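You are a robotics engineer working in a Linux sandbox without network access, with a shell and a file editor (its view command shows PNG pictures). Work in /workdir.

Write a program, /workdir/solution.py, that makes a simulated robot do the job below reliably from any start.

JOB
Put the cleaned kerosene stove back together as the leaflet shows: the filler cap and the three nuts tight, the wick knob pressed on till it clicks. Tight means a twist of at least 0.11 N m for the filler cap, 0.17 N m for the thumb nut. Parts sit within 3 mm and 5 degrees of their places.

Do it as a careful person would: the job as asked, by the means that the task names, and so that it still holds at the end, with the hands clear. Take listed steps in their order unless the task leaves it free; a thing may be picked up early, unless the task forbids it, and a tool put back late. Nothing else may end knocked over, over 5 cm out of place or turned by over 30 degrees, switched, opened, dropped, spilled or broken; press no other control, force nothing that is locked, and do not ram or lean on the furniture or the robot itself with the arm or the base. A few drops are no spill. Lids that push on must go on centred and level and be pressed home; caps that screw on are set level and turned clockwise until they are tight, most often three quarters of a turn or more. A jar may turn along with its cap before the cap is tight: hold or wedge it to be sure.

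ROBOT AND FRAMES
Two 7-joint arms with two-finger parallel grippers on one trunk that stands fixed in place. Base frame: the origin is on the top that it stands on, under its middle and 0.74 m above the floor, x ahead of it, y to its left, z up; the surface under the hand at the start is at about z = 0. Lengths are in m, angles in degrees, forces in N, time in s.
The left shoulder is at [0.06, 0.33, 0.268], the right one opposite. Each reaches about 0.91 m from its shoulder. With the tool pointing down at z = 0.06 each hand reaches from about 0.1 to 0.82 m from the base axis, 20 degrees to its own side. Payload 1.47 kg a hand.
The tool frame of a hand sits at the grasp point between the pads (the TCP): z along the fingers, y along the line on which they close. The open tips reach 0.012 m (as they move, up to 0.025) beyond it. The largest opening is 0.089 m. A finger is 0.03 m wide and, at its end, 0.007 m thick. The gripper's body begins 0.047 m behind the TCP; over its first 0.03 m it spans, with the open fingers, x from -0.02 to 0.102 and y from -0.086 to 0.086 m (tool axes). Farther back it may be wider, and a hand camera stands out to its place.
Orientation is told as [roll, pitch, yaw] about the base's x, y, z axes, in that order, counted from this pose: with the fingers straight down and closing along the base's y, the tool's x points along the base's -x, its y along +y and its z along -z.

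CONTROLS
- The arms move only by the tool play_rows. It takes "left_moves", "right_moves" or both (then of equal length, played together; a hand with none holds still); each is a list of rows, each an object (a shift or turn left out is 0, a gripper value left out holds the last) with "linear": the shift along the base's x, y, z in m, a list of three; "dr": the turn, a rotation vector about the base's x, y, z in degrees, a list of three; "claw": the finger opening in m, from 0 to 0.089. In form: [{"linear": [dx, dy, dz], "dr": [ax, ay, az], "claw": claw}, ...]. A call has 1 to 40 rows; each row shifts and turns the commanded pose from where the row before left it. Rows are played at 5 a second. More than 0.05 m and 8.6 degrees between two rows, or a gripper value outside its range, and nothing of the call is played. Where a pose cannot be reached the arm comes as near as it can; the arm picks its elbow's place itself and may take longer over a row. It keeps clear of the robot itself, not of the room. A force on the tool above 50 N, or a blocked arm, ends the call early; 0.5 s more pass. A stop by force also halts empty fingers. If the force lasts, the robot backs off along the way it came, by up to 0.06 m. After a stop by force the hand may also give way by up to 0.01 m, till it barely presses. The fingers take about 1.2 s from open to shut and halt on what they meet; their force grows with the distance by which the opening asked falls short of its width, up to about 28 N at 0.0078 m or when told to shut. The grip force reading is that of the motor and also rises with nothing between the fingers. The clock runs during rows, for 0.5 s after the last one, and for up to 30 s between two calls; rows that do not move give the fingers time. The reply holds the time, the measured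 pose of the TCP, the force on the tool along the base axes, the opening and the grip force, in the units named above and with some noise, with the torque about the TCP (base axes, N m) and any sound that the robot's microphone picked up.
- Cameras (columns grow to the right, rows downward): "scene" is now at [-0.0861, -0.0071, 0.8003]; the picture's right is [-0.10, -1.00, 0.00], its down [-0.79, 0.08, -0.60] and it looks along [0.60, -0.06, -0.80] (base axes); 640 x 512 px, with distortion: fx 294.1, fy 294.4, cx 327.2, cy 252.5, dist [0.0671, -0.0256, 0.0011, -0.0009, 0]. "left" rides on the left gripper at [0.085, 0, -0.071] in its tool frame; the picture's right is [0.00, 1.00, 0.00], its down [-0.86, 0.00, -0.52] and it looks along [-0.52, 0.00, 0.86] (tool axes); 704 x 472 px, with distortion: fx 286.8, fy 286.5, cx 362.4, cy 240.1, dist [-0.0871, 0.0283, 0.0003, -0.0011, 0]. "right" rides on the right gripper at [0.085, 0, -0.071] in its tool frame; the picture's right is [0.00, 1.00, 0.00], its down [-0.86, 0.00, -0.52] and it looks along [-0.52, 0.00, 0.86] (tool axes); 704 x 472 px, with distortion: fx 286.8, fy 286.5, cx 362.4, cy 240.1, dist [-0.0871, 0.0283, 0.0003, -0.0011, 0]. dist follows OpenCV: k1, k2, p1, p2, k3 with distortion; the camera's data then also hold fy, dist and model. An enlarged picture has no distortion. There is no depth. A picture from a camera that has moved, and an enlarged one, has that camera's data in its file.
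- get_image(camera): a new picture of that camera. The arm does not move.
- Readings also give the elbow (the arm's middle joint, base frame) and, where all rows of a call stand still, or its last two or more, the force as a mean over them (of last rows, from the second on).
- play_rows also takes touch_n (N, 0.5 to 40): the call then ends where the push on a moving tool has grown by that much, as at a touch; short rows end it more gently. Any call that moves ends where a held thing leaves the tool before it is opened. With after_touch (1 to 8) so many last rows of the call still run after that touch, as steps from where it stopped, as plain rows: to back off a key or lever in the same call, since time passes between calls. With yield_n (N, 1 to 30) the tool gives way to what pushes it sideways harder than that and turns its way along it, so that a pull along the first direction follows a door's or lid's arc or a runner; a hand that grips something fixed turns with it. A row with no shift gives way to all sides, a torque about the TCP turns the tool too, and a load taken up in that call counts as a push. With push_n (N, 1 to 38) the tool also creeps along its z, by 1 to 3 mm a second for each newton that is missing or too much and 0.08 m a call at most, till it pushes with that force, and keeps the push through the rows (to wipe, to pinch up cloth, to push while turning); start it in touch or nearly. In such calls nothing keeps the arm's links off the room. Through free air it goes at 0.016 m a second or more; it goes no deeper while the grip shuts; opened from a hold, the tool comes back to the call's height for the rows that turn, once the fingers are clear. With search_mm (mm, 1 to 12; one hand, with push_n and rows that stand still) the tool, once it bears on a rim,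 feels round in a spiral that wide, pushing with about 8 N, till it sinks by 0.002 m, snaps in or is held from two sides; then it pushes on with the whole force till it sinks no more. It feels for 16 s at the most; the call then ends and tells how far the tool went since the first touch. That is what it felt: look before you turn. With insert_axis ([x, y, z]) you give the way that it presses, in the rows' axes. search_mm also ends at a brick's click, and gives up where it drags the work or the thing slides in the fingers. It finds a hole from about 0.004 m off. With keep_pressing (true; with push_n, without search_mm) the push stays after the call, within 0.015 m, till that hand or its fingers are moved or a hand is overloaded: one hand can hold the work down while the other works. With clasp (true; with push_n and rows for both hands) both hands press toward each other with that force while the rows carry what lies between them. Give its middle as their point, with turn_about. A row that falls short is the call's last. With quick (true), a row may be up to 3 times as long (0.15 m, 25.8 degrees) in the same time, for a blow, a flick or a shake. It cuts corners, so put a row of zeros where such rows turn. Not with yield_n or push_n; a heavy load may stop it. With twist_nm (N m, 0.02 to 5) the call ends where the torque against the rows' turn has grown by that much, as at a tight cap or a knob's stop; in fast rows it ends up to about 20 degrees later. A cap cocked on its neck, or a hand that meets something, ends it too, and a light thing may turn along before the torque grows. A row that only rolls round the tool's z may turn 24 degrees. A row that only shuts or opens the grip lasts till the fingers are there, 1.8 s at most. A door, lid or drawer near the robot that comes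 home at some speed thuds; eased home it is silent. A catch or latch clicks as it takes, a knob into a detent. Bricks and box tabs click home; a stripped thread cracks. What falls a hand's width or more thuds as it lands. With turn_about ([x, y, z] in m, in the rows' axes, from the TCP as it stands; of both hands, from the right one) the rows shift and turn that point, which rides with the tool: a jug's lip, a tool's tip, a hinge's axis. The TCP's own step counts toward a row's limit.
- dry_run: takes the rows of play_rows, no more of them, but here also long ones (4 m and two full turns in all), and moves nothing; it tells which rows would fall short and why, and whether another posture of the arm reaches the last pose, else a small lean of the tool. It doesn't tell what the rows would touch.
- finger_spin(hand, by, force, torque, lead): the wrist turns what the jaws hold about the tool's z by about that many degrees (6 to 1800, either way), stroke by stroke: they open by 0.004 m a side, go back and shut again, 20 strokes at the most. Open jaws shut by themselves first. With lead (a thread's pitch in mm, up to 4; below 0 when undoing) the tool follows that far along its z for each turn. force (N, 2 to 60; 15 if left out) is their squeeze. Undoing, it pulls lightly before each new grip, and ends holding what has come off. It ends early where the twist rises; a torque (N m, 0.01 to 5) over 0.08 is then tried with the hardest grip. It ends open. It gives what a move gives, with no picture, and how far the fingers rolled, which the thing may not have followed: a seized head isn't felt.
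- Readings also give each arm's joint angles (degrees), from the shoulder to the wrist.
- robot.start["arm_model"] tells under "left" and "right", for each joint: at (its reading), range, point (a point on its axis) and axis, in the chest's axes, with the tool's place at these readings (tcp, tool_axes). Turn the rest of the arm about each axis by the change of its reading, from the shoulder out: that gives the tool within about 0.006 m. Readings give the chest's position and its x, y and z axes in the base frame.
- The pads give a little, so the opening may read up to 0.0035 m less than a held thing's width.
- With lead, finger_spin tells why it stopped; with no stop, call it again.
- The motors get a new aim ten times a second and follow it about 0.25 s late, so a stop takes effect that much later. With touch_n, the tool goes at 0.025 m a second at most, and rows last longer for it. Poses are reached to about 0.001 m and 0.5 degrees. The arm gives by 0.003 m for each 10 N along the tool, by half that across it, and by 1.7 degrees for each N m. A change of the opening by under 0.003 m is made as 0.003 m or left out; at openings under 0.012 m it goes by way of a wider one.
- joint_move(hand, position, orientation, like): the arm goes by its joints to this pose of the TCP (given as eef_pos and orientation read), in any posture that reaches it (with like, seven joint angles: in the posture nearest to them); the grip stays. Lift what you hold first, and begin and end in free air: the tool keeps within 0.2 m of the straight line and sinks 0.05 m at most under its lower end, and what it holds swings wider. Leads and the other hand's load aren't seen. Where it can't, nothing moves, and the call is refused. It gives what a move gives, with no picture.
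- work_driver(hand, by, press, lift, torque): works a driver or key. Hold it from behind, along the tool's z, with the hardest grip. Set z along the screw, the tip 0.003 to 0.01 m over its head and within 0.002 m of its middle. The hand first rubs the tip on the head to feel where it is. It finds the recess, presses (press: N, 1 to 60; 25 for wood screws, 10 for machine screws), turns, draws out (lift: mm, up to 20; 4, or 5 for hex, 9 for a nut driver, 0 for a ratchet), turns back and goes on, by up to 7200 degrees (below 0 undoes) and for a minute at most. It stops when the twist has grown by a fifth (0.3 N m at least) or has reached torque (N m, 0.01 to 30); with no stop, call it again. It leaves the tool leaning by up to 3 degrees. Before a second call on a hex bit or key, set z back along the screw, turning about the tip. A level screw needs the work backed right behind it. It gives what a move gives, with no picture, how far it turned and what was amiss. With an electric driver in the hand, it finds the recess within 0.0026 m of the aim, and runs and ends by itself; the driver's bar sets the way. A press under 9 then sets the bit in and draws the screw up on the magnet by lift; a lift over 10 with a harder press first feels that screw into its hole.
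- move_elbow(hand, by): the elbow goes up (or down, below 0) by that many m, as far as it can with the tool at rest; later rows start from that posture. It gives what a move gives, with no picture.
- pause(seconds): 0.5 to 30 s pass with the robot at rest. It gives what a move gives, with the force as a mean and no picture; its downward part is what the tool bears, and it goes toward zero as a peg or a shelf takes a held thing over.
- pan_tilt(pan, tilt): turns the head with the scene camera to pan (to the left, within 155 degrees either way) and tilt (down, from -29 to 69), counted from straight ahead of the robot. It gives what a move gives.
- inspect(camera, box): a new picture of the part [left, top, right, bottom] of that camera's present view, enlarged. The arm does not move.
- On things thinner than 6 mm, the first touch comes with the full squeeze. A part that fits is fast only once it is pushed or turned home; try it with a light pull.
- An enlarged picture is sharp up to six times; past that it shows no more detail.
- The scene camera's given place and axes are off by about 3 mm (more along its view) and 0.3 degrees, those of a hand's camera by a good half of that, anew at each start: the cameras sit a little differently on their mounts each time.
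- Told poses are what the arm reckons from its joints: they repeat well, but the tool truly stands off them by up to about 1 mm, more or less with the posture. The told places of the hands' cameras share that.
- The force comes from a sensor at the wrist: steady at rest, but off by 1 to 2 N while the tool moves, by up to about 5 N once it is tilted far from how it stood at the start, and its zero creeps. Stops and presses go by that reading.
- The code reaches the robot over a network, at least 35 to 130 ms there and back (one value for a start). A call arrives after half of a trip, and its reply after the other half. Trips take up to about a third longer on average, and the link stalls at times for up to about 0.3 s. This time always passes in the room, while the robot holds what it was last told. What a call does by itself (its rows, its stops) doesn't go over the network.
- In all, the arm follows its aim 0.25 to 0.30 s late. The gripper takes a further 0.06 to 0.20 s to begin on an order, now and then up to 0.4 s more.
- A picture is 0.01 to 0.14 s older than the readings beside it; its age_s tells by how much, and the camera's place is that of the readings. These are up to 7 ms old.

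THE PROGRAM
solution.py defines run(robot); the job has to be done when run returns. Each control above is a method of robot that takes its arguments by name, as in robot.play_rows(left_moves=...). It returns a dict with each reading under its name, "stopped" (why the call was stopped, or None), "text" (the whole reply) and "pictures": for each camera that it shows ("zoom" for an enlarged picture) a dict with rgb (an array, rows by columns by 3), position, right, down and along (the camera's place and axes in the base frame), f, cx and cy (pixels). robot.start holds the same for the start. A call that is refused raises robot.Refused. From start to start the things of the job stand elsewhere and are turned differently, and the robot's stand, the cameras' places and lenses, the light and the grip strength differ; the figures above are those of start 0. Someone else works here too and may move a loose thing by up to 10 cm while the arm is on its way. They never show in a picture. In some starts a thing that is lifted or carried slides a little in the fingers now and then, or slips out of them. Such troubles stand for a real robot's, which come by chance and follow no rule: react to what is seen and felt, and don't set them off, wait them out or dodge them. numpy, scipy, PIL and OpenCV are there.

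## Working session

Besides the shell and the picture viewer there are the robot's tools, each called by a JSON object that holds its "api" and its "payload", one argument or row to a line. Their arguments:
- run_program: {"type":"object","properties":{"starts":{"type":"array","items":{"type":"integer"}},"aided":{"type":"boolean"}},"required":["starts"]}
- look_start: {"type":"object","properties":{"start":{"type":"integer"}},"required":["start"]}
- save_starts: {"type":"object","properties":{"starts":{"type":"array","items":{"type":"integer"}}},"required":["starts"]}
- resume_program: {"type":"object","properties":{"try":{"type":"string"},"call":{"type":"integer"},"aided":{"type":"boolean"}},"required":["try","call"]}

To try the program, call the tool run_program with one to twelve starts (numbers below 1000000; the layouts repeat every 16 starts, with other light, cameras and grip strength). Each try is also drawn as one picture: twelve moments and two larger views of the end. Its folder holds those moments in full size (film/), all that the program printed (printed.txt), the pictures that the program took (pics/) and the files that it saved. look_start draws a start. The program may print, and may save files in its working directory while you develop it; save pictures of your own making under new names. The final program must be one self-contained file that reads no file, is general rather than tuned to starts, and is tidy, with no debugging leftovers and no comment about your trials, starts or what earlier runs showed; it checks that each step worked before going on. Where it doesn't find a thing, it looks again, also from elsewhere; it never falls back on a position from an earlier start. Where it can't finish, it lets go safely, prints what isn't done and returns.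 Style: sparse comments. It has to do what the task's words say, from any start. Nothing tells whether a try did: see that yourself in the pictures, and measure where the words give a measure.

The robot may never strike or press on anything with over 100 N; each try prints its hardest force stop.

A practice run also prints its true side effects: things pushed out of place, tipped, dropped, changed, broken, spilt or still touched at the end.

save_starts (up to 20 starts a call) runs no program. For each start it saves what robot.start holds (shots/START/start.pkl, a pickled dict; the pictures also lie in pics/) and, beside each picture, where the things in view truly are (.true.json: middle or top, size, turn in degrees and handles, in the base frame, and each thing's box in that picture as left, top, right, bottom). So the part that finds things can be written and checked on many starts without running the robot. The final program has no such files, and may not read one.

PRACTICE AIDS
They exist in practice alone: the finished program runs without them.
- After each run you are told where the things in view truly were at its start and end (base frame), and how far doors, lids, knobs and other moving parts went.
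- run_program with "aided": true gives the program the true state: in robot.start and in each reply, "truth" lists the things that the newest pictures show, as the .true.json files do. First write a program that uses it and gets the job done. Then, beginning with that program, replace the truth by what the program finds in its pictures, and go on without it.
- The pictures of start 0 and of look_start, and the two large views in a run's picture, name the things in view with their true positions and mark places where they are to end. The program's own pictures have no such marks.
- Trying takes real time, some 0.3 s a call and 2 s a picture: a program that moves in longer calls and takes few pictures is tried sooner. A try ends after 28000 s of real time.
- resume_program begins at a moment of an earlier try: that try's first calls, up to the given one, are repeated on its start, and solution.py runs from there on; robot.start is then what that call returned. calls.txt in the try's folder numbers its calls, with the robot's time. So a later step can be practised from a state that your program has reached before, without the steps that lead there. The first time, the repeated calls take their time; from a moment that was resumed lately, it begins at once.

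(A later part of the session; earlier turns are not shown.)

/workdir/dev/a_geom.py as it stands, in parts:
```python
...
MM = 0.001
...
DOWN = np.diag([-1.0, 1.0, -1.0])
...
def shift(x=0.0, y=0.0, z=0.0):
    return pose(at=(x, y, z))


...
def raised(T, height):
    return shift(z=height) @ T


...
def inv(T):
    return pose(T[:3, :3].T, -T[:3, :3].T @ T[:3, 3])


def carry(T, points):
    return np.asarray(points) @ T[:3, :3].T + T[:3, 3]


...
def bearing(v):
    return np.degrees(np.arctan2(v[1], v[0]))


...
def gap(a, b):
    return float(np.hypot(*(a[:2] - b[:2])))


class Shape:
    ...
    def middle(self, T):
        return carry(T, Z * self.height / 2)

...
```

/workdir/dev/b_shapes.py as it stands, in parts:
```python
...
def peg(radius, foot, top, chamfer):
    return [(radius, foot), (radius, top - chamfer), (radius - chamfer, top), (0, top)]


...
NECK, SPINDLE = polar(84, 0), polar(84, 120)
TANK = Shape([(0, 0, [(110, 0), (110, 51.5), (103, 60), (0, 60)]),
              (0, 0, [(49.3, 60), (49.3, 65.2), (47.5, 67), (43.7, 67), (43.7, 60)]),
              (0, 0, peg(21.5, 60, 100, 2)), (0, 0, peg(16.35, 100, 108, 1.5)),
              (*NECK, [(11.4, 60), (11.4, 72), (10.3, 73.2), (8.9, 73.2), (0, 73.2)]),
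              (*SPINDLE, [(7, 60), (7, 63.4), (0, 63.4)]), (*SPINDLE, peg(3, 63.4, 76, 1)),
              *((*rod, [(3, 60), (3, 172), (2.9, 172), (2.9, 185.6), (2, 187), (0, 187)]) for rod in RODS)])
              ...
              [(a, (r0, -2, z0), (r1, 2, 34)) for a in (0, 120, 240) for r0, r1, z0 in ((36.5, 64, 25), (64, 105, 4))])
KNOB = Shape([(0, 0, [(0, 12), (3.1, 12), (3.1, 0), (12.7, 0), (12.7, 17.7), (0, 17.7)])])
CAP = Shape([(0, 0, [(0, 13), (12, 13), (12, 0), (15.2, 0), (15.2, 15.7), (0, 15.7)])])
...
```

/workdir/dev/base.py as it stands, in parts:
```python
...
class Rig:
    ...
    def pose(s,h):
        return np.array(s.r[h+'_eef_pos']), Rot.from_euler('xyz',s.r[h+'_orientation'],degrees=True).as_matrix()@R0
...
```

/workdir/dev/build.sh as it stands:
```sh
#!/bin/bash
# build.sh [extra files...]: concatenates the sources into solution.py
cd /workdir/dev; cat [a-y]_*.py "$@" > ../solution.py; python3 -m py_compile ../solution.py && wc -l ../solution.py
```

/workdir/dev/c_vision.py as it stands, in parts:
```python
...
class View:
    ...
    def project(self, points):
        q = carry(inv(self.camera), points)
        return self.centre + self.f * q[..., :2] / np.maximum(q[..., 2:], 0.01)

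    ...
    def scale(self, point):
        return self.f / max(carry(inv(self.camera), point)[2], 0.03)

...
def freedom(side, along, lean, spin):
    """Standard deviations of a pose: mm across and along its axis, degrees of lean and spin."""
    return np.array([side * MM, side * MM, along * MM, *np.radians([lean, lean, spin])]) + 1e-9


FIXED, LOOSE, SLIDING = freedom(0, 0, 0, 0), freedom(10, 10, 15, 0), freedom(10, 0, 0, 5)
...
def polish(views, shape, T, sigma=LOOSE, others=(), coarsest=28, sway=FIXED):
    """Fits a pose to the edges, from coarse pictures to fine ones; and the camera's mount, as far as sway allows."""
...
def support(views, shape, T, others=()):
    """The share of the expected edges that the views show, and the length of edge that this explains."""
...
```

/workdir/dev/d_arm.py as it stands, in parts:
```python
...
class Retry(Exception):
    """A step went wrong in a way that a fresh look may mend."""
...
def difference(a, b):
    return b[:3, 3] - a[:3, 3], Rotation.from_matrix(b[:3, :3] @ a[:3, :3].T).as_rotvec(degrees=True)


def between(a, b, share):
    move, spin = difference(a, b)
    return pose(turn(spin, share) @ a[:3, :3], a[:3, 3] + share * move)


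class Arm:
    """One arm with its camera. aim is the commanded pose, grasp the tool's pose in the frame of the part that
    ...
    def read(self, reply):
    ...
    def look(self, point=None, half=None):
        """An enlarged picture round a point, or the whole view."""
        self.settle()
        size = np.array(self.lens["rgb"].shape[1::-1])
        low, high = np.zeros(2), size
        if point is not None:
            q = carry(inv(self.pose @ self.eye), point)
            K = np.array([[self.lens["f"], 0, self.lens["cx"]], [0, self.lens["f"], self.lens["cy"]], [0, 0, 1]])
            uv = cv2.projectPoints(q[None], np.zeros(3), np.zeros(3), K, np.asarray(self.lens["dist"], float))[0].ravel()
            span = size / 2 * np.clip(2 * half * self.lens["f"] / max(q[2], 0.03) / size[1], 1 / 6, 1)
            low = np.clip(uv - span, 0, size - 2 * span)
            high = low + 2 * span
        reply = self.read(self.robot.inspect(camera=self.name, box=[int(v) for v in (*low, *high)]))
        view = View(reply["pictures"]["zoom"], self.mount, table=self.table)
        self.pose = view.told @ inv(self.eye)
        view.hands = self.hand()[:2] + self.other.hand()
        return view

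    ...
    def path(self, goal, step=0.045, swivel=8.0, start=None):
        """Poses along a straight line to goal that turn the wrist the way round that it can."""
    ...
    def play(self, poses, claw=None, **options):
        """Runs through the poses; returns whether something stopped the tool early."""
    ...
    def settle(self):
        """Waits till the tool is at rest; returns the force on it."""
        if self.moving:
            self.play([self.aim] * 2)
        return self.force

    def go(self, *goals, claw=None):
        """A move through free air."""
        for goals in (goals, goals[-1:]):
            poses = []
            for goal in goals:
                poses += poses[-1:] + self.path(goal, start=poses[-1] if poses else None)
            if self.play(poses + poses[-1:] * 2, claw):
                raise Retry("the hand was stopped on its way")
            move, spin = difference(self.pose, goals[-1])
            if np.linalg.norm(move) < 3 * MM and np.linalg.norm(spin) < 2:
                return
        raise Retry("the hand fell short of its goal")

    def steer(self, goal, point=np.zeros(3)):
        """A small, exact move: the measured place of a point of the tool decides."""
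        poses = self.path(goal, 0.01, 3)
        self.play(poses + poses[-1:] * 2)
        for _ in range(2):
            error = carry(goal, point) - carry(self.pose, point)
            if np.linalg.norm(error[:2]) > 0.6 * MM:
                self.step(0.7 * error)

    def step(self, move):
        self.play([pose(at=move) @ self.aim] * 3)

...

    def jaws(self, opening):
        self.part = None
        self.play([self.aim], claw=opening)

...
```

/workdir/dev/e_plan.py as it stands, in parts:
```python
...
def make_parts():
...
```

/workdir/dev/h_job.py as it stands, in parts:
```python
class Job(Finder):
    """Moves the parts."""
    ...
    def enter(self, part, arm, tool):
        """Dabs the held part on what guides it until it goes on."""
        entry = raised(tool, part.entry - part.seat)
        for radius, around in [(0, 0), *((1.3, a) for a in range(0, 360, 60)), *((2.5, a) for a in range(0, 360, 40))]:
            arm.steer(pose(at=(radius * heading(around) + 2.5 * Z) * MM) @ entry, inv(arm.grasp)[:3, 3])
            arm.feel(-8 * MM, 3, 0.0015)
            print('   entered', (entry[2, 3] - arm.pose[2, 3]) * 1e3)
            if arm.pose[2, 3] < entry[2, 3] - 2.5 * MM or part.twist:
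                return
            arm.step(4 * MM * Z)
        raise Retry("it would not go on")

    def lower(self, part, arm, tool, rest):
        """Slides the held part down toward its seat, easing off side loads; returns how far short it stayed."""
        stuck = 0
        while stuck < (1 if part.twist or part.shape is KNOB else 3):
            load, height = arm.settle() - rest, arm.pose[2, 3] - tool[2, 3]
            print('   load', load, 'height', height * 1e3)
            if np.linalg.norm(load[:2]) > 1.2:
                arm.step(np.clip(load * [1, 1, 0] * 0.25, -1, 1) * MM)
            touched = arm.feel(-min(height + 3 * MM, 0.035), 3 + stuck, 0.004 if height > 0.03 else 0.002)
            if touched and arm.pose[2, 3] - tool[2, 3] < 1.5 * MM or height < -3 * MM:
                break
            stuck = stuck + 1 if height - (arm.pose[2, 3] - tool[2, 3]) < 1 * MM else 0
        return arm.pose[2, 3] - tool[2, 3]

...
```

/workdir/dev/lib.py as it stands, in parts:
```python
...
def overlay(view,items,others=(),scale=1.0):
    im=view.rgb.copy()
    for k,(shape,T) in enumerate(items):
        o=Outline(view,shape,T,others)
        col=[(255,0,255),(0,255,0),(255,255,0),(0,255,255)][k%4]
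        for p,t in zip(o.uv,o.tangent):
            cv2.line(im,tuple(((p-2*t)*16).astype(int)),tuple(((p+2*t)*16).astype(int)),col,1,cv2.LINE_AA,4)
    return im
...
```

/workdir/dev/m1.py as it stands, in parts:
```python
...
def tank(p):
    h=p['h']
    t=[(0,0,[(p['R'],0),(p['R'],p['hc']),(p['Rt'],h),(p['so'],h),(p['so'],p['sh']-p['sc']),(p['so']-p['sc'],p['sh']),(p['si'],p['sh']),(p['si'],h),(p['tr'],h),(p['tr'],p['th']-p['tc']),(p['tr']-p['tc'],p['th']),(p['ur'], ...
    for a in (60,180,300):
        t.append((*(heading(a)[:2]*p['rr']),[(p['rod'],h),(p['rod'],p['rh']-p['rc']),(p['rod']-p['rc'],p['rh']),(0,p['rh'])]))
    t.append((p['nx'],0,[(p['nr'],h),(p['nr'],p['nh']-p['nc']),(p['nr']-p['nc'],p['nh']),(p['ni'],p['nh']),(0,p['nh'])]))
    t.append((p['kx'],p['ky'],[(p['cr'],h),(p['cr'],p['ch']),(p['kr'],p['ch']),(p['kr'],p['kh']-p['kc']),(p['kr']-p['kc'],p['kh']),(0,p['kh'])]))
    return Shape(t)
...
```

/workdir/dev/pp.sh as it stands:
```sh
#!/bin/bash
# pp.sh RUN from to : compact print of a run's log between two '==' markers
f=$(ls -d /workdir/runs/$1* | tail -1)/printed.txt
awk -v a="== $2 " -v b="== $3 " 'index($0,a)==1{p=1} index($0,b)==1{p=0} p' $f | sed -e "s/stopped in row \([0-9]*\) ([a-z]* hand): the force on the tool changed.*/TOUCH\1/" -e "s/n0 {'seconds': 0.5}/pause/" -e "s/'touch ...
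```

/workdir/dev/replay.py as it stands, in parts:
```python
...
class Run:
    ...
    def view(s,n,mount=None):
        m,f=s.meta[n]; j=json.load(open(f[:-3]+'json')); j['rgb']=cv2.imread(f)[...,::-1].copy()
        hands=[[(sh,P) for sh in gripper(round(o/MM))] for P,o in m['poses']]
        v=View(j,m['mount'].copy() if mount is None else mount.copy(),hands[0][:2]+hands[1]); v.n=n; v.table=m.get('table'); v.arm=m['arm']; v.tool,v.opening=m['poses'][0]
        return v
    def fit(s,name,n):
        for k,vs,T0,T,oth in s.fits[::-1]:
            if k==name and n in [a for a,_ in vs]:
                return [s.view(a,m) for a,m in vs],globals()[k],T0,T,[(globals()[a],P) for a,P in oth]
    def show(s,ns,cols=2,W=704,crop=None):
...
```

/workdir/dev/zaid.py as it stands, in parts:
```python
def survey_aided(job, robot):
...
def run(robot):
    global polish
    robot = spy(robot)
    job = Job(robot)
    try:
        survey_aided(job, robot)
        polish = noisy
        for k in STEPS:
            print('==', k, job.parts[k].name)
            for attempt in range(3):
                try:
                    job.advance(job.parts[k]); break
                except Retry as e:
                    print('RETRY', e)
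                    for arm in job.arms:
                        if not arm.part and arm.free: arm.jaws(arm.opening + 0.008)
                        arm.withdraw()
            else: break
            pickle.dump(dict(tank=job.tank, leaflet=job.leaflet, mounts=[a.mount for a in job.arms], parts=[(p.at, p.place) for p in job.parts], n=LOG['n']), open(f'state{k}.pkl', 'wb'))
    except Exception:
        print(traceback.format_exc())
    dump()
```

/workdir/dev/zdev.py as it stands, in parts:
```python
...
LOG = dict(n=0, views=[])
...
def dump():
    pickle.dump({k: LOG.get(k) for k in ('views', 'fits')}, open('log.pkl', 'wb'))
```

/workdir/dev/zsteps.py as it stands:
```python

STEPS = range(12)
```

```bash
cd /workdir/dev; python3 - <<'EOF'
s=open('zdev.py').read()
s+='''

def save_state(job, robot, tag):
    start = {k: robot.start[k] for k in ('chest position', 'arm_model', 'text')}
    arms = [{k: (dict(v, rgb=np.zeros(v['rgb'].shape[:2] + (0,))) if k == 'lens' else v) for k, v in vars(a).items() if k not in ('robot', 'other', 'part')} for a in job.arms]
    extra = {k: v for k, v in vars(job).items() if k in ('tank', 'leaflet', 'flat')}
    pickle.dump(dict(extra=extra, arms=arms, parts=[(p.at, p.place, p.done) for p in job.parts], n=LOG['n']), open(f'state_{tag}.pkl', 'wb'))
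    print('STATE', tag, 'call', LOG['n'])


def load_state(robot, data):
    job = Job.__new__(Job)
    job.arms = Arm.__new__(Arm), Arm.__new__(Arm)
    for a, d, o in zip(job.arms, data['arms'], job.arms[::-1]):
        vars(a).update(d, robot=robot, other=o, part=None)
    job.parts, job.bumps = make_parts(), []
    vars(job).update(data['extra'])
    for p, (p.at, p.place, p.done) in zip(job.parts, data['parts']):
        pass
    LOG['n'] = data['n']
    return job
'''
open('zdev.py','w').write(s)
s=open('zaid.py').read()
import re
s=re.sub(r"            pickle.dump\(dict\(tank.*\n","            save_state(job, robot, k + 1)\n",s)
s=s.replace("""    job = Job(robot)
    try:
        survey_aided(job, robot)
""","""    job = load_state(robot, pickle.loads(STATE)) if STATE else Job(robot)
    try:
        if not STATE:
            survey_aided(job, robot)
            save_state(job, robot, 0)
""")
open('zaid.py','w').write(s)
open('steps.py','w').write('''import sys,glob,pickle
a,b=int(sys.argv[1]),int(sys.argv[2])
st=b''
if len(sys.argv)>3:
    st=open(sorted(glob.glob('/workdir/runs/%s*'%sys.argv[3]))[-1]+'/state_%d.pkl'%a,'rb').read(); print('call',pickle.loads(st)['n'])
open('/workdir/dev/zsteps.py','w').write(f'\\nSTEPS = range({a}, {b})\\nSTATE = {st!r}\\n')
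''')
EOF
python3 steps.py 0 14; ./build.sh zdev.py zaid.py zsteps.py
```

```text
1228 ../solution.py
```

{"api": "run_program", "payload": {
  "starts": [4],
  "aided": true
}}

```text
start 4: the program ran to its end; ended at 181 s after 138 calls; force stops 0; side effects: ks cap is still touched; picture: runs/013_start4/film.png
truly, at the start (base frame, m): kerosene stove tank middle [0.509, 0.071, 0.094], turned 81.0 degrees; wick ring middle [0.636, -0.334, 0.031], turned 41.0 degrees; wick guide middle [0.582, -0.116, 0.027], turned 93.0 degrees; inner flame tube middle [0.566, -0.211, 0.043], turned 93.0 degrees; outer flame tube middle [0.454, -0.12, 0.042], turned 110.0 degrees; stove chimney middle [0.47, -0.345, 0.061], turned 162.0 degrees; stove top plate middle [0.493, 0.421, 0.035], turned 83.0 degrees; spacer post middle [0.654, -0.262, 0.064], turned 93.0 degrees; spacer post middle [0.65, -0.192, 0.064], turned 93.0 degrees; spacer post middle [0.646, -0.122, 0.064], turned 93.0 degrees; filler cap middle [0.494, 0.274, 0.013], turned -140.0 degrees; wick knob middle [0.676, 0.523, 0.017], turned 109.0 degrees; thumb nut middle [0.649, 0.282, 0.015], turned -110.0 degrees; thumb nut middle [0.658, 0.407, 0.015], turned -155.0 degrees; thumb nut middle [0.65, 0.458, 0.015], turned 83.0 degrees; stove leaflet middle [0.216, 0.024, 0.133], turned 84.0 degrees
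truly, at the end (base frame, m): kerosene stove tank middle [0.509, 0.071, 0.094], turned 81.0 degrees; wick ring middle [0.636, -0.334, 0.031], turned 41.0 degrees; wick guide middle [0.582, -0.116, 0.027], turned 93.0 degrees; inner flame tube middle [0.566, -0.211, 0.043], turned 93.0 degrees; outer flame tube middle [0.454, -0.12, 0.042], turned 110.0 degrees; stove chimney middle [0.47, -0.345, 0.061], turned 162.0 degrees; stove top plate middle [0.493, 0.421, 0.035], turned 83.0 degrees; spacer post middle [0.654, -0.262, 0.064], turned 93.0 degrees; spacer post middle [0.65, -0.192, 0.064], turned 93.0 degrees; spacer post middle [0.646, -0.122, 0.064], turned 93.0 degrees; filler cap middle [0.591, 0.061, 0.21], turned 122.0 degrees; wick knob middle [0.478, 0.149, 0.073], turned 20.0 degrees; thumb nut middle [0.649, 0.282, 0.015], turned -110.0 degrees; thumb nut middle [0.658, 0.407, 0.015], turned -155.0 degrees; thumb nut middle [0.65, 0.458, 0.015], turned 83.0 degrees; first stove board middle [0.536, -0.213, 0.019], turned 93.0 degrees
 F [0.7, -1.2, 2.8] T [-0.06, -0.07, 0.0] w 0.0 21.7  
  #118 l n3  [475.7, 152.1, 106.9] [0.0, 0.1, 111.5] F [-0.2, -0.1, 0.6] T [-0.04, -0.05, 0.0] w 0.0 21.9  
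  #119 l n2 {'touch_n': 18} [475.4, 152.1, 111.3] [0.0, 0.1, 111.5] F [-0.7, 0.9, -0.1] T [-0.12, -0.1, 0.0] w 0.0 22.4  
  #120 l n5  [475.7, 152.0, 229.4] [0.0, 0.1, 111.5] F [-0.8, 0.3, -0.2] T [-0.04, -0.12, 0.01] w 0.0 22.8  
    fit KNOB [121, 122] d [ 0.412 -0.451  0.362] r [-1.936 -2.966  0.025] sway [ 0. -0. -0.] sup [0.7, 0.47]
   examine [-0.604  0.096  0.362] 3.5 0.5890202376163595
STATE 1 call 122
== 1 filler cap
  #123 l n23  [491.9, 267.4, 76.5] [0.1, 20.6, -88.9] F [-0.8, 0.8, -0.2] T [-0.09, -0.12, -0.03] w 0.0399 0.1  
    fit CAP [124] d [ 0.593 -0.249  0.47 ] r [-2.449 -1.242 -0.463] sway [-0. -0.  0.] sup [0.79]
  #125 l n4  [492.1, 268.4, 57.2] [1.2, 18.5, -89.0] F [-0.5, 0.2, 0.0] T [-0.02, -0.08, -0.01] w 0.0399 0.0  
  #126 l n3  [493.1, 267.6, 57.3] [1.2, 18.5, -89.0] F [-0.6, 0.7, 0.1] T [-0.1, -0.09, -0.02] w 0.0399 0.0  
  #127 l n3  [493.1, 267.6, 58.2] [1.2, 18.5, -89.0] F [-0.4, 0.4, -0.1] T [-0.05, -0.07, -0.02] w 0.0399 0.0  
  #128 l n7 {'touch_n': 4} [492.7, 267.7, 32.3] [1.2, 18.5, -89.1] F [-0.6, 0.5, 0.5] T [-0.1, -0.1, -0.04] w 0.0399 0.0  
  #129 l n1  [492.7, 267.7, 32.5] [1.2, 18.5, -89.0] F [-1.0, 0.4, 0.8] T [-0.09, -0.1, -0.03] w 0.0309 27.6  
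  #130 l n3 {'touch_n': 18} [492.8, 267.5, 44.2] [1.2, 18.5, -89.0] F [-1.0, -0.1, 0.1] T [0.01, -0.14, -0.05] w 0.0309 27.9  
  #131 l n3  [492.2, 267.0, 77.3] [1.2, 18.5, -89.0] F [-0.6, 0.1, 0.1] T [-0.02, -0.1, -0.02] w 0.0309 27.3  
  #132 l n6  [492.6, 266.9, 227.9] [1.2, 18.5, -89.1] F [-0.5, 0.1, -0.4] T [0.01, -0.08, -0.01] w 0.0309 28.1  
  #133 l n15  [591.7, 60.4, 231.0] [-0.2, 0.3, 171.4] F [-0.8, 0.4, -0.1] T [-0.06, -0.12, 0.0] w 0.0309 28.2  
  #134 l n3  [591.6, 60.4, 231.0] [-0.2, 0.3, 171.5] F [-0.8, 0.6, -0.1] T [-0.08, -0.14, 0.0] w 0.0309 28.1  
RETRY the hand fell short of its goal
  #135 l n3  [591.6, 60.5, 231.0] [-0.2, 0.3, 171.5] F [-0.8, 0.6, 0.0] T [-0.09, -0.13, 0.0] w 0.0309 27.7  
  #136 l n3  [591.6, 60.4, 231.0] [-0.2, 0.3, 171.5] F [-0.9, 0.5, 0.0] T [-0.08, -0.14, 0.01] w 0.0309 28.2  
RETRY the hand fell short of its goal
  #137 l n3  [591.6, 60.4, 231.0] [-0.2, 0.3, 171.5] F [-0.7, 0.5, 0.0] T [-0.07, -0.12, 0.0] w 0.0309 28.1  
  #138 l n3  [591.6, 60.4, 231.0] [-0.2, 0.3, 171.5] F [-0.9, 0.5, 0.1] T [-0.06, -0.14, 0.0] w 0.0309 28.2  
RETRY the hand fell short of its goal
```

```bash
cd /workdir/dev; ./pp.sh 013 0 1 | cut -c1-170 | awk 'NR<=75'; grep -n -E "calib|STATE" ../runs/013_start4/printed.txt; tail -5 ../runs/013_start4/calls.txt | cut -c1-600
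```

```text
== 0 wick knob
 #39 l n14 [674.3 524.8 80.6] [0.1 -0.1 -159.6] F [-0.3 0.3 0.1] Tz0.0 w 0.0359 0.0 
 fit KNOB [40] d [1.151 0.103 0.288] r [-0. 0. 0.] sup [0.66]
 #41 l n4 [676.1 524.5 60.7] [0.2 -0.1 -159.6] F [-0.4 -0.2 0.3] Tz0.0 w 0.0359 0.0 
 #42 l n3 [676.1 524.5 60.8] [0.2 -0.1 -159.6] F [-0.6 -0.2 0.3] Tz0.0 w 0.0359 0.1 
 #43 l n3 [675.3 523.6 61.0] [0.2 -0.1 -159.6] F [-0.4 0.4 0.2] Tz0.0 w 0.0359 0.1 
 #44 l n6 {t4} [675.3 523.6 37.1] [0.2 -0.1 -159.6] F [-0.5 0.1 0.5] Tz-0.01 w 0.0359 0.1 
 #45 l n1 [675.2 523.6 37.0] [0.2 -0.1 -159.6] F [-0.5 0.0 0.3] Tz0.0 w 0.026 28.0 
 #46 l n3 {t18} [675.1 523.9 49.2] [0.2 -0.1 -159.6] F [0.0 0.0 -0.2] Tz0.0 w 0.026 27.3 
 #47 l n3 [676.1 523.6 82.4] [0.2 -0.1 -159.6] F [-0.1 0.2 -0.1] Tz-0.01 w 0.026 27.9 
 #48 l n14 [474.8 150.0 233.2] [0.4 0.0 111.4] F [0.0 0.3 0.1] Tz0.0 w 0.026 28.1 
 fit TANK [49 50] d [1.413 0.393 0. ] r [-0. 0. -0.069] sup [0.65 0.0]
 fit TANK [51] d [-0. 0. -0.] r [0. 0. 0.] sway [-2.399 0.329 -0. ] sup [0.74]
 fit KNOB [50 51] d [ 0.376 -0.932 0.161] r [ 0. -0. -0.] sup [0.58 0.91]
 fit KNOB [50 51] d [ 0.485 -0.888 0.156] r [ 0.115 -0.515 -0.001] sup [0.59 0.91]
 #52 l n1 [476.2 151.6 232.9] [0.4 0.0 111.5] F [-0.2 0.9 0.0] Tz0.0 w 0.026 27.7 
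 #53 l n2 [476.1 151.5 232.9] [0.4 0.0 111.4] F [-0.1 0.9 0.0] Tz-0.01 w 0.026 27.9 
 fit TANK [54 55] d [ 0.097 -0.194 0. ] r [ 0. 0. -0.012] sup [0.66 0.0]
 fit TANK [56] d [-0. 0. -0.] r [0. 0. 0.] sway [-2.534 0.309 -0. ] sup [0.75]
 fit KNOB [55 56] d [-0.063 0.106 -0.043] r [ 0. -0. 0.] sup [0.58 0.9]
 fit KNOB [55 56] d [ 0.059 0.122 -0.074] r [-0.029 -0.675 -0. ] sup [0.59 0.91]
 #57 l n1 [476.1 151.5 232.9] [0.4 0.0 111.4] F [-0.2 0.9 -0.1] Tz0.0 w 0.026 27.6 
 #58 l n23 {t5.0} [476.4 151.3 118.5] [0.4 0.0 111.4] F [0.1 0.3 0.1] Tz0.01 w 0.026 28.5 
 #59 l n2 [476.5 151.5 118.8] [0.4 0.0 111.5] F [0.0 0.2 0.1] Tz0.01 w 0.026 27.7 
 fit TANK [60 61] d [-0.24 0.435 0. ] r [0. 0. 0.183] sup [0.71 0.82]
 fit TANK [62] d [-0. 0. -0.] r [ 0. 0. -0.] sway [-2.26 0.502 -0. ] sup [0.76]
 fit KNOB [61 62] d [-0.393 0.121 -0.055] r [-0. -0. 0.] sup [0.58 0.74]
 fit KNOB [61 62] d [-0.316 0.029 -0.244] r [-1.008 -0.701 0.002] sup [0.62 0.77]
 #63 l n1 [476.7 151.3 118.7] [0.6 -1.1 111.5] F [0.0 0.9 0.0] Tz0.01 w 0.026 28.2 
 #64 l n2 [476.6 151.3 118.7] [0.6 -1.1 111.4] F [-0.1 0.8 -0.1] Tz0.01 w 0.026 27.8 
 #65 l n4 [476.6 151.2 106.0] [0.6 -1.1 111.4] F [-0.5 0.5 0.3] Tz0.0 w 0.026 27.8 
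 #66 l n3 [477.5 151.2 106.9] [0.6 -1.1 111.4] F [-0.4 0.3 -0.2] Tz0.01 w 0.026 27.8 
 #67 l n3 [478.1 150.3 106.9] [0.6 -1.1 111.5] F [-0.5 0.3 0.4] Tz0.0 w 0.026 27.8 
 #68 l n6 {t3} [478.0 149.7 103.4] [0.6 -1.1 111.4] F [0.2 0.0 0.5] Tz0.01 w 0.026 28.4 TOUCH6
 entered 1.301983994594094
 #69 l n3 [477.6 149.9 106.9] [0.6 -1.1 111.5] F [-0.3 0.3 -0.1] Tz0.0 w 0.026 27.8 
 #70 l n3 [477.7 151.2 106.7] [0.6 -1.1 111.5] F [-0.3 0.6 0.1] Tz0.0 w 0.026 28.1 
 #71 l n3 [478.8 151.2 107.9] [0.6 -1.1 111.4] F [-0.2 0.5 0.0] Tz0.0 w 0.026 27.9 
 #72 l n3 [478.8 150.4 106.7] [0.6 -1.1 111.5] F [-0.2 0.7 0.2] Tz0.01 w 0.026 28.4 
 #73 l n6 {t3} [478.7 150.2 103.7] [0.6 -1.1 111.4] F [-0.4 0.1 -0.3] Tz0.01 w 0.026 28.4 TOUCH5
 entered 1.0019839945940996
 #74 l n3 [478.9 150.5 107.8] [0.6 -1.1 111.5] F [-0.7 0.4 -0.1] Tz0.0 w 0.026 27.5 
 #75 l n3 [477.7 152.5 106.8] [0.6 -1.1 111.4] F [-0.2 0.3 0.1] Tz0.01 w 0.026 28.0 
 #76 l n3 [478.0 152.3 107.9] [0.6 -1.1 111.5] F [-0.2 0.3 0.2] Tz0.01 w 0.026 27.9 
 #77 l n3 [477.9 151.4 106.6] [0.6 -1.1 111.4] F [-0.3 0.7 -0.3] Tz0.01 w 0.026 28.6 
 #78 l n6 {t3} [478.0 151.5 104.9] [0.6 -1.1 111.4] F [-0.3 0.5 0.0] Tz0.01 w 0.026 27.7 TOUCH4
 entered -0.19801600540589326
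 #79 l n3 [478.2 151.5 108.9] [0.6 -1.1 111.5] F [-0.6 0.6 -0.4] Tz0.0 w 0.026 28.3 
 #80 l n3 [475.9 152.4 106.8] [0.6 -1.1 111.4] F [-0.7 0.4 -0.2] Tz0.01 w 0.026 27.8 
 #81 l n3 [477.0 152.4 107.8] [0.6 -1.1 111.4] F [-0.8 0.4 0.0] Tz0.0 w 0.026 28.2 
 #82 l n3 [477.4 151.5 106.7] [0.6 -1.1 111.5] F [-0.9 0.7 0.1] Tz0.01 w 0.026 27.9 
 #83 l n6 {t3} [477.7 150.8 104.1] [0.6 -1.0 111.4] F [0.0 -1.3 0.8] Tz0.01 w 0.026 28.5 TOUCH5
 entered 0.6019839945941019
 #84 l n3 [476.7 152.0 108.4] [0.6 -1.1 111.5] F [-0.4 0.4 -0.4] Tz0.01 w 0.026 28.1 
 #85 l n3 [475.7 152.0 107.3] [0.6 -1.1 111.4] F [-0.5 0.8 -0.3] Tz0.01 w 0.026 28.1 
 #86 l n3 [475.7 150.8 107.2] [0.6 -1.1 111.5] F [-0.5 0.8 -0.1] Tz0.0 w 0.026 28.0 
 #87 l n3 [476.7 149.8 107.0] [0.6 -1.1 111.5] F [-0.9 0.7 0.1] Tz0.01 w 0.026 28.0 
 #88 l n6 {t3} [477.6 149.7 103.8] [0.6 -1.1 111.5] F [-0.1 0.7 0.7] Tz0.01 w 0.026 28.3 TOUCH6
 entered 0.9019839945940966
 #89 l n3 [476.2 150.7 107.3] [0.6 -1.1 111.5] F [-0.5 0.7 -0.1] Tz0.0 w 0.026 28.0 
 #90 l n3 [476.2 150.7 107.3] [0.6 -1.1 111.5] F [-0.3 0.8 -0.1] Tz0.0 w 0.026 27.8 
 #91 l n3 [476.3 149.7 107.1] [0.6 -1.1 111.5] F [-0.7 0.9 0.0] Tz0.0 w 0.026 28.0 
 #92 l n3 [477.2 149.7 107.3] [0.6 -1.1 111.4] F [-0.9 0.6 0.4] Tz0.0 w 0.026 28.0 
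 #93 l n6 {t3} [477.8 149.2 100.3] [0.5 -1.1 111.5] F [0.9 0.8 -0.6] Tz0.01 w 0.026 28.1 TOUCH6
 entered 4.4019839945941
 #94 l n2 [477.8 149.1 101.3] [0.4 -1.0 111.5] F [2.3 0.3 -1.1] Tz0.0 w 0.026 27.6 
 load [ 2.4 -0.5 -1. ] height 8.598016005405897
 #95 l n3 [477.8 149.1 101.3] [0.6 -1.1 111.4] F [0.1 0.8 0.2] Tz0.0 w 0.026 27.7 
 #96 l n6 {t3} [478.2 148.9 94.6] [0.6 -1.1 111.4] F [-0.6 0.6 0.5] Tz0.0 w 0.026 28.3 TOUCH5
 #97 l n2 [478.3 148.9 94.6] [0.6 -1.1 111.5] F [-0.5 0.6 0.1] Tz0.01 w 0.026 27.8 
 load [-0.4 -0.2 0.2] height 1.8980160054059003
 #98 l n3 {t3} [478.1 148.8 94.6] [0.6 -1.1 111.4] F [-0.7 0.9 0.4] Tz0.0 w 0.026 28.3 TOUCH3
 short 1.8980160054059003
 #99 l n2 [478.2 148.8 94.6] [0.6 -1.1 111.4] F [-0.7 0.9 0.2] Tz0.0 w 0.026 28.2 
 #100 l n1 [478.2 148.8 94.5] [0.6 -1.1 112.0] F [-0.7 0.4 0.1] Tz0.01 w 0.0353 0.1 
6:calib left [ 2.014  0.023  0.72  -1.359 -0.573 -1.051] 0.7150427828957626 [0.508 0.071 0.   ] -8.553374510982723
19:calib right [-0.269  0.405  0.696  1.908  2.497  1.441] 0.6817605981747491 [0.507 0.07  0.   ] -8.64832178814606
31:STATE 0 call 38
129:STATE 1 call 122
134 176.4 s play_rows
135 177.7 s play_rows
136 178.9 s play_rows
137 180.2 s play_rows
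138 181.4 s play_rows
```

```bash
cd /workdir/dev; cat > t3.py <<'EOF'
exec(open('/workdir/dev/replay.py').read().split("if __name__")[0])
R=Run('013')
for w,o,s in ((49,50,51),(54,55,56),(60,61,62)):
  for name,sig,sw in (('flat',freedom(2,0,0,1),freedom(3,0,0,0)),('z',freedom(2,2,0,1),freedom(3,0,0,0)),('6dof',freedom(2,2,0.3,1),freedom(3,3,0.2,0.2))):
    vs,_,T0,_,oth=R.fit('TANK',w); (own,side),_,K0,_,st=R.fit('KNOB',s)
    side=R.view(s)
    T=polish(vs,TANK,T0,sig,oth,100)
    polish([side],TANK,T,FIXED,oth,100,sw)
    K=polish([own,side],KNOB,K0,freedom(4,4,0,0),[(TANK,T)])
    seat=T@shift(*SPINDLE*MM,0.064)
    tcp=seat[:3,3]+own.tool[:3,3]-K[:3,3]
    print(w,name,'tank',(T[:3,3]*1e3).round(1),(T[:2,2]*57.3).round(2),bearing(T[:3,0]).round(2),'knob-tcp',((K[:3,3]-own.tool[:3,3])*1e3).round(1),'tcp',(tcp*1e3).round(1),round(support(vs,TANK,T,oth)[0],2),round(support([side],TANK,T,oth)[0],2))
R.show([60,61,62,55],2,704)
EOF
python3 t3.py
```

```text
49 flat tank [508.3  70.8   0. ] [0. 0.] -8.72 knob-tcp [  0.5  -1.8 -28.4] tcp [477.3 150.8  92.4] 0.65 0.74
49 z tank [508.3  70.8   0.4] [0. 0.] -8.72 knob-tcp [  0.5  -2.3 -27.9] tcp [477.3 151.3  92.3] 0.65 0.74
49 6dof tank [508.2  70.9   0.5] [ 0.03 -0.13] -8.55 knob-tcp [  0.3  -1.9 -27.8] tcp [477.3 150.8  92.5] 0.64 0.79
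54 flat tank [508.4  70.6   0. ] [0. 0.] -8.73 knob-tcp [  0.4  -1.6 -28.4] tcp [477.5 150.5  92.4] 0.66 0.75
54 z tank [508.4  70.6   0.4] [0. 0.] -8.73 knob-tcp [  0.4  -2.2 -28. ] tcp [477.5 151.   92.4] 0.65 0.75
54 6dof tank [508.4  70.8   0.4] [ 0.02 -0.15] -8.59 knob-tcp [  0.2  -1.9 -27.9] tcp [477.5 150.7  92.5] 0.65 0.79
60 flat tank [508.2  71.1   0. ] [ 0. -0.] -8.55 knob-tcp [  0.   -1.5 -28.5] tcp [477.4 150.7  92.5] 0.72 0.76
60 z tank [508.2  70.9   0.5] [0. 0.] -8.56 knob-tcp [  0.1  -1.7 -28. ] tcp [477.4 150.8  92.5] 0.74 0.76
60 6dof tank [508.2  70.9   0.5] [ 0.   -0.01] -8.56 knob-tcp [  0.1  -1.7 -28.1] tcp [477.4 150.8  92.6] 0.74 0.79
```

View /workdir/pics/a.png

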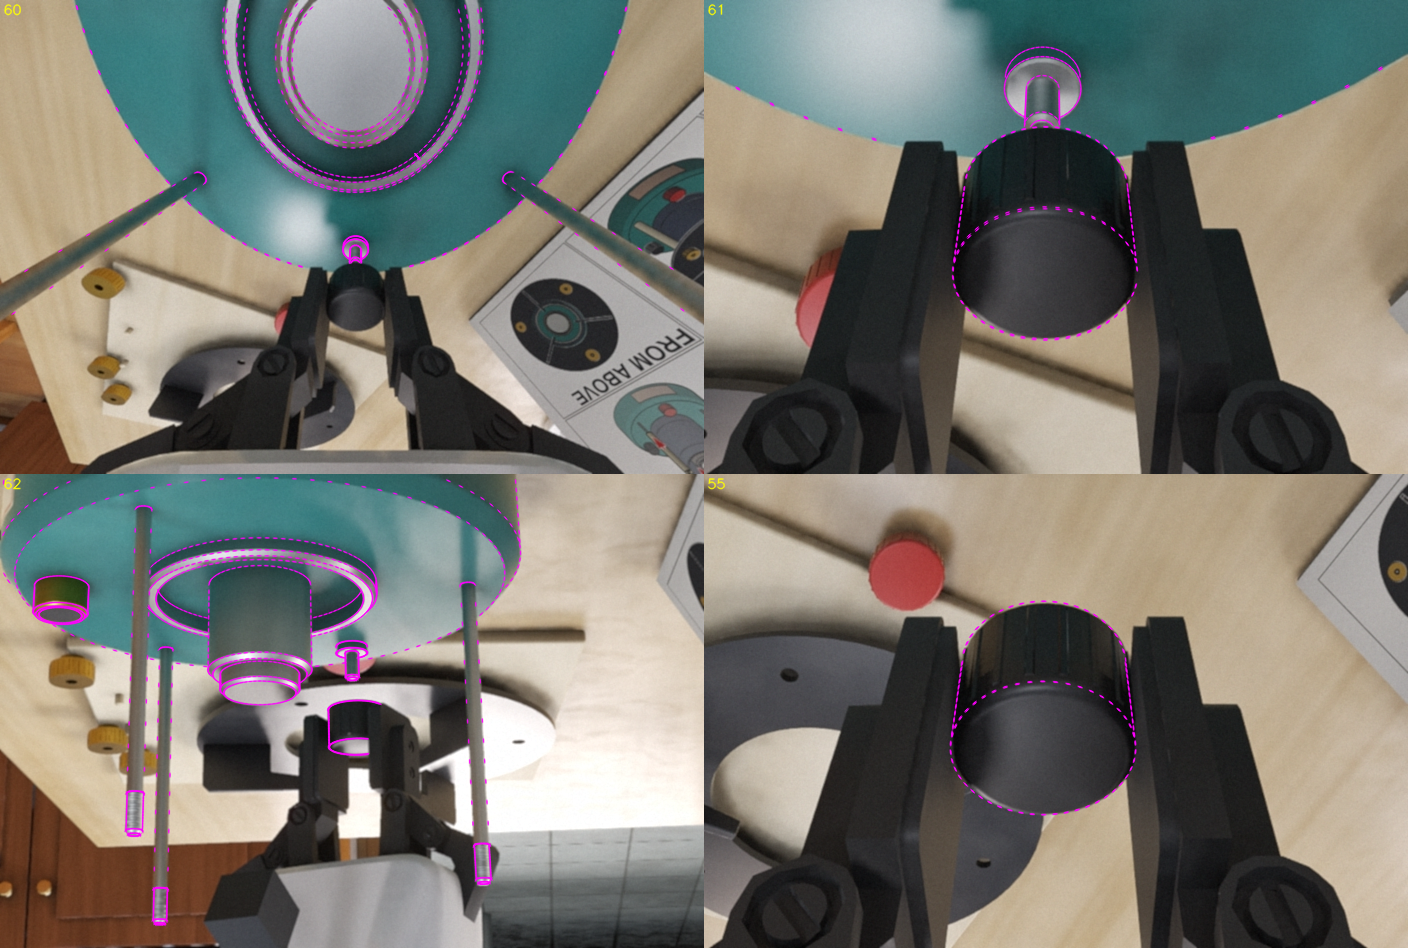

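```bash
cd /workdir/dev; cat > t3.py <<'EOF'
exec(open('/workdir/dev/replay.py').read().split("if __name__")[0])
R=Run('013')
for n in (40,49,54,60,61,121): v=R.view(n); print(n,(v.tool[:3,3]*1e3).round(1),Rotation.from_matrix(v.tool[:3,:3]@DOWN).as_euler('xyz',degrees=True).round(2))
(own,side),_,K0,K,st=R.fit('KNOB',62)
for vs in ([own],[side],[own,side]):
    K=polish(vs,KNOB,K0,freedom(4,4,0,0),st); print(len(vs),vs[0].n,(K[:3,3]*1e3).round(1),support(vs,KNOB,K,st)[0])
print((st[0][1]@shift(*SPINDLE*MM,0.064))[:3,3]*1e3)
ims=[]
for v in (own,side):
    c=v.project(KNOB.middle(K)-Z*0.01).astype(int); h=int(0.03*v.scale(K[:3,3]))
    for im in (v.rgb,overlay(v,[(KNOB,K),st[0]])):
        im=np.clip(255*(im/255.)**0.55,0,255).astype(np.uint8)
        ims.append(cv2.resize(im[max(c[1]-h,0):c[1]+h,c[0]-h:c[0]+h],(474,474),interpolation=cv2.INTER_CUBIC))
cv2.imwrite('/workdir/pics/a.png',np.vstack([np.hstack(ims[:2]),np.hstack(ims[2:])])[...,::-1])
EOF
python3 t3.py; ./pp.sh 012 0 1 | cut -c1-130 | awk 'NR>12 && NR<=42'
```

```text
40 [673.3 524.9  80.6] [   0.07   -0.29 -159.64]
49 [474.4 150.6 233.2] [  0.46  -0.13 111.36]
54 [475.7 151.8 233.1] [  0.44  -0.16 111.42]
60 [476.1 152.1 118.9] [  0.45  -0.15 111.42]
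61 [476.1 152.1 118.9] [  0.45  -0.16 111.42]
121 [475.1 152.5 229.5] [  0.02  -0.07 111.45]
1 61 [475.9 151.4  89.3] 0.6680903850593295
1 62 [475.9 150.1  90.6] 0.7349794295236859
2 61 [476.1 150.6  90.4] 0.6417145485169667
[477.9214 148.8979  64.    ]
 #60 l pause [476.3 150.6 234.1] [-0.1 0.0 111.4] F [-0.4 0.7 0.1] Tz0.0 w 0.026 27.7 
 #63 l pause [476.3 150.6 234.1] [-0.1 0.0 111.4] F [-0.4 0.8 0.1] Tz0.0 w 0.026 28.1 
 fit TANK [61 62] d [1.397 0.174 0. ] r [-0. 0. -0.025] sup [0.64 0.0]
 fit TANK [64] d [ 0. 0. -0.] r [0. 0. 0.] sway [-2.338 -0.019 -0. ] sup [0.75]
 fit KNOB [62 64] d [ 0.504 -1.992 1.805] r [-0. 0. 0.] sup [0.57 0.7]
 fit KNOB [62 64] d [ 0.539 -2.252 1.814] r [-2.044 -0.507 -0.001] sup [0.65 0.69]
 #65 l n1 [477.7 152.4 232.6] [-0.4 -1.9 111.4] F [-0.3 0.2 0.1] Tz0.0 w 0.026 27.5 
 #66 l pause [477.5 152.2 232.6] [-0.4 -1.9 111.4] F [-0.4 0.2 0.1] Tz0.0 w 0.026 27.7 
 fit TANK [67 68] d [-0.06 0.095 0. ] r [0. 0. 0.012] sup [0.66 0.0]
 fit TANK [69] d [-0. 0. -0.] r [0. 0. 0.] sway [-2.257 -0.06 -0. ] sup [0.75]
 fit KNOB [68 69] d [-0.004 0.381 0.061] r [-0. -0. 0.] sup [0.65 0.7]
 fit KNOB [68 69] d [0.079 0.316 0.087] r [-0.132 -0.298 0.001] sup [0.64 0.69]
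 #70 l n1 [477.5 152.2 232.6] [-0.4 -1.9 111.4] F [-0.4 0.4 -0.1] Tz0.0 w 0.026 27.7 
 #71 l pause [477.5 152.2 232.6] [-0.4 -1.9 111.4] F [-0.5 0.2 0.1] Tz0.0 w 0.026 28.1 
 fit TANK [72 73] d [-0.016 0.059 0. ] r [ 0. 0. -0.031] sup [0.66 0.0]
 fit TANK [74] d [-0. 0. -0.] r [0. 0. 0.] sway [-2.213 -0.027 -0. ] sup [0.75]
 fit KNOB [73 74] d [-0.016 -0.03 0.001] r [-0. -0. 0.] sup [0.64 0.72]
 fit KNOB [73 74] d [ 0.101 -0.083 0.039] r [-0.025 -0.379 -0. ] sup [0.65 0.72]
 #75 l n1 [477.5 152.2 232.6] [-0.4 -1.9 111.4] F [-0.4 0.2 0.1] Tz0.01 w 0.026 28.0 
 #76 l pause [477.5 152.2 232.6] [-0.4 -1.9 111.4] F [-0.5 0.2 0.2] Tz0.0 w 0.026 27.9 
 fit TANK [77 78] d [-0.008 -0.044 0. ] r [0. 0. 0.037] sup [0.66 0.0]
 fit TANK [79] d [ 0. 0. -0.] r [0. 0. 0.] sway [-2.208 -0.038 -0. ] sup [0.75]
 fit KNOB [78 79] d [ 0.008 0.025 -0.002] r [-0. -0. 0.] sup [0.64 0.7]
 fit KNOB [78 79] d [ 0.117 -0.03 0.029] r [-0.079 -0.332 -0.001] sup [0.64 0.7]
 #80 l n1 [477.5 152.2 232.6] [-0.4 -1.9 111.4] F [-0.5 0.3 0.1] Tz0.0 w 0.026 27.6 
 #81 l n23 {t5.0} [477.5 151.5 117.3] [-0.4 -1.9 111.3] F [-0.6 0.2 0.1] Tz0.0 w 0.026 28.0 
 #82 l pause [477.4 151.4 117.3] [-0.4 -1.9 111.4] F [-0.6 0.3 0.1] Tz0.01 w 0.026 27.9 
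 fit TANK [83 84] d [0.047 0.142 0. ] r [0. 0. 0.129] sup [0.72 0.77]
 fit TANK [85] d [-0. 0. -0.] r [ 0. 0. -0.] sway [-2.32 0.031 -0. ] sup [0.77]
 fit KNOB [84 85] d [ 0.131 -0.082 -0.085] r [-0. 0. -0.] sup [0.65 0.55]
```

View /workdir/pics/a.png

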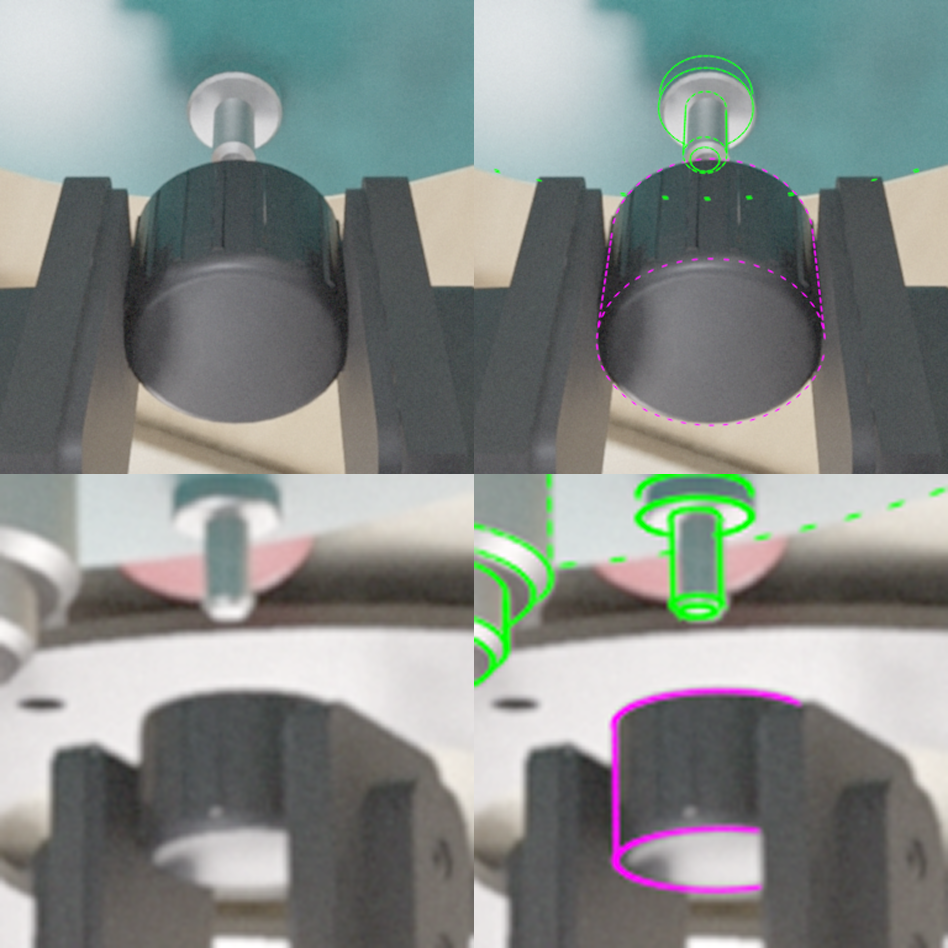

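```bash
cd /workdir/dev; python3 - <<'EOF'
s=open('d_arm.py').read()
s=s.replace("        self.pose = view.told @ inv(self.eye)\n","")
s=s.replace("""            move, spin = difference(self.pose, goals[-1])
""","""            self.aim = between(self.aim, self.pose, 0.7)
            move, spin = difference(self.pose, goals[-1])
""")
a=s.index("        poses = self.path(goal, 0.01, 3)\n"); b=s.index("    def step(self")
s=s[:a]+"""        for _ in range(3):
            poses = self.path(goal, 0.01, 3)
            self.play(poses + poses[-1:] * 2)
            self.aim = between(self.aim, self.pose, 0.7)
            if gap(carry(goal, point), carry(self.pose, point)) < 0.7 * MM:
                break

"""+s[b:]
s=s.replace("""    def jaws(self""","""    def push(self, force, **options):
        \"\"\"Creeps down until the tool bears on something with this force.\"\"\"
        self.play([self.aim] * 5, push_n=force, insert_axis=[0, 0, -1], **options)
        self.aim = self.pose

    def jaws(self""")
open('d_arm.py','w').write(s)

s=open('b_shapes.py').read()
s=s.replace("(12.7, 0), (12.7, 17.7), (0, 17.7)]","(12.7, 0), (12.7, 16.6), (11.4, 17.9), (0, 17.9)]").replace("[(7, 60), (7, 63.4), (0, 63.4)]), (*SPINDLE, peg(3, 63.4, 76, 1))","[(7, 60), (7, 64), (0, 64)]), (*SPINDLE, peg(3, 64, 76, 1))")
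open('b_shapes.py','w').write(s)

s=open('h_job.py').read()
a=s.index("        for radius, around in [(0, 0)"); b=s.index("    def lower(")
s=s[:a]+"""        arm.steer(raised(entry, 3 * MM), inv(arm.grasp)[:3, 3])
        arm.push(6, search_mm=4)
        arm.settle()
        print('   entered', (entry[2, 3] - arm.pose[2, 3]) * 1e3, (carry(arm.pose, inv(arm.grasp)[:3, 3]) - carry(tool, inv(arm.grasp)[:3, 3])) * 1e3)
        if arm.pose[2, 3] > entry[2, 3] - 2.5 * MM and not part.twist:
            raise Retry("it would not go on")

"""+s[b:]
open('h_job.py','w').write(s)

s=open('zdev.py').read()
s+='''

_follow = Arm.follow
def follow(self, poses, stopped):
    _follow(self, poses, stopped)
    m, r = difference(self.aim, self.pose)
    if np.linalg.norm(m) > 1.5 * MM or np.linalg.norm(r) > 0.7: print('      off', (m * 1e3).round(1), r.round(1))
Arm.follow = follow
'''
open('zdev.py','w').write(s)
EOF
python3 steps.py 0 7 013; ./build.sh zdev.py zaid.py zsteps.py
```

```text
call 38
1239 ../solution.py
```

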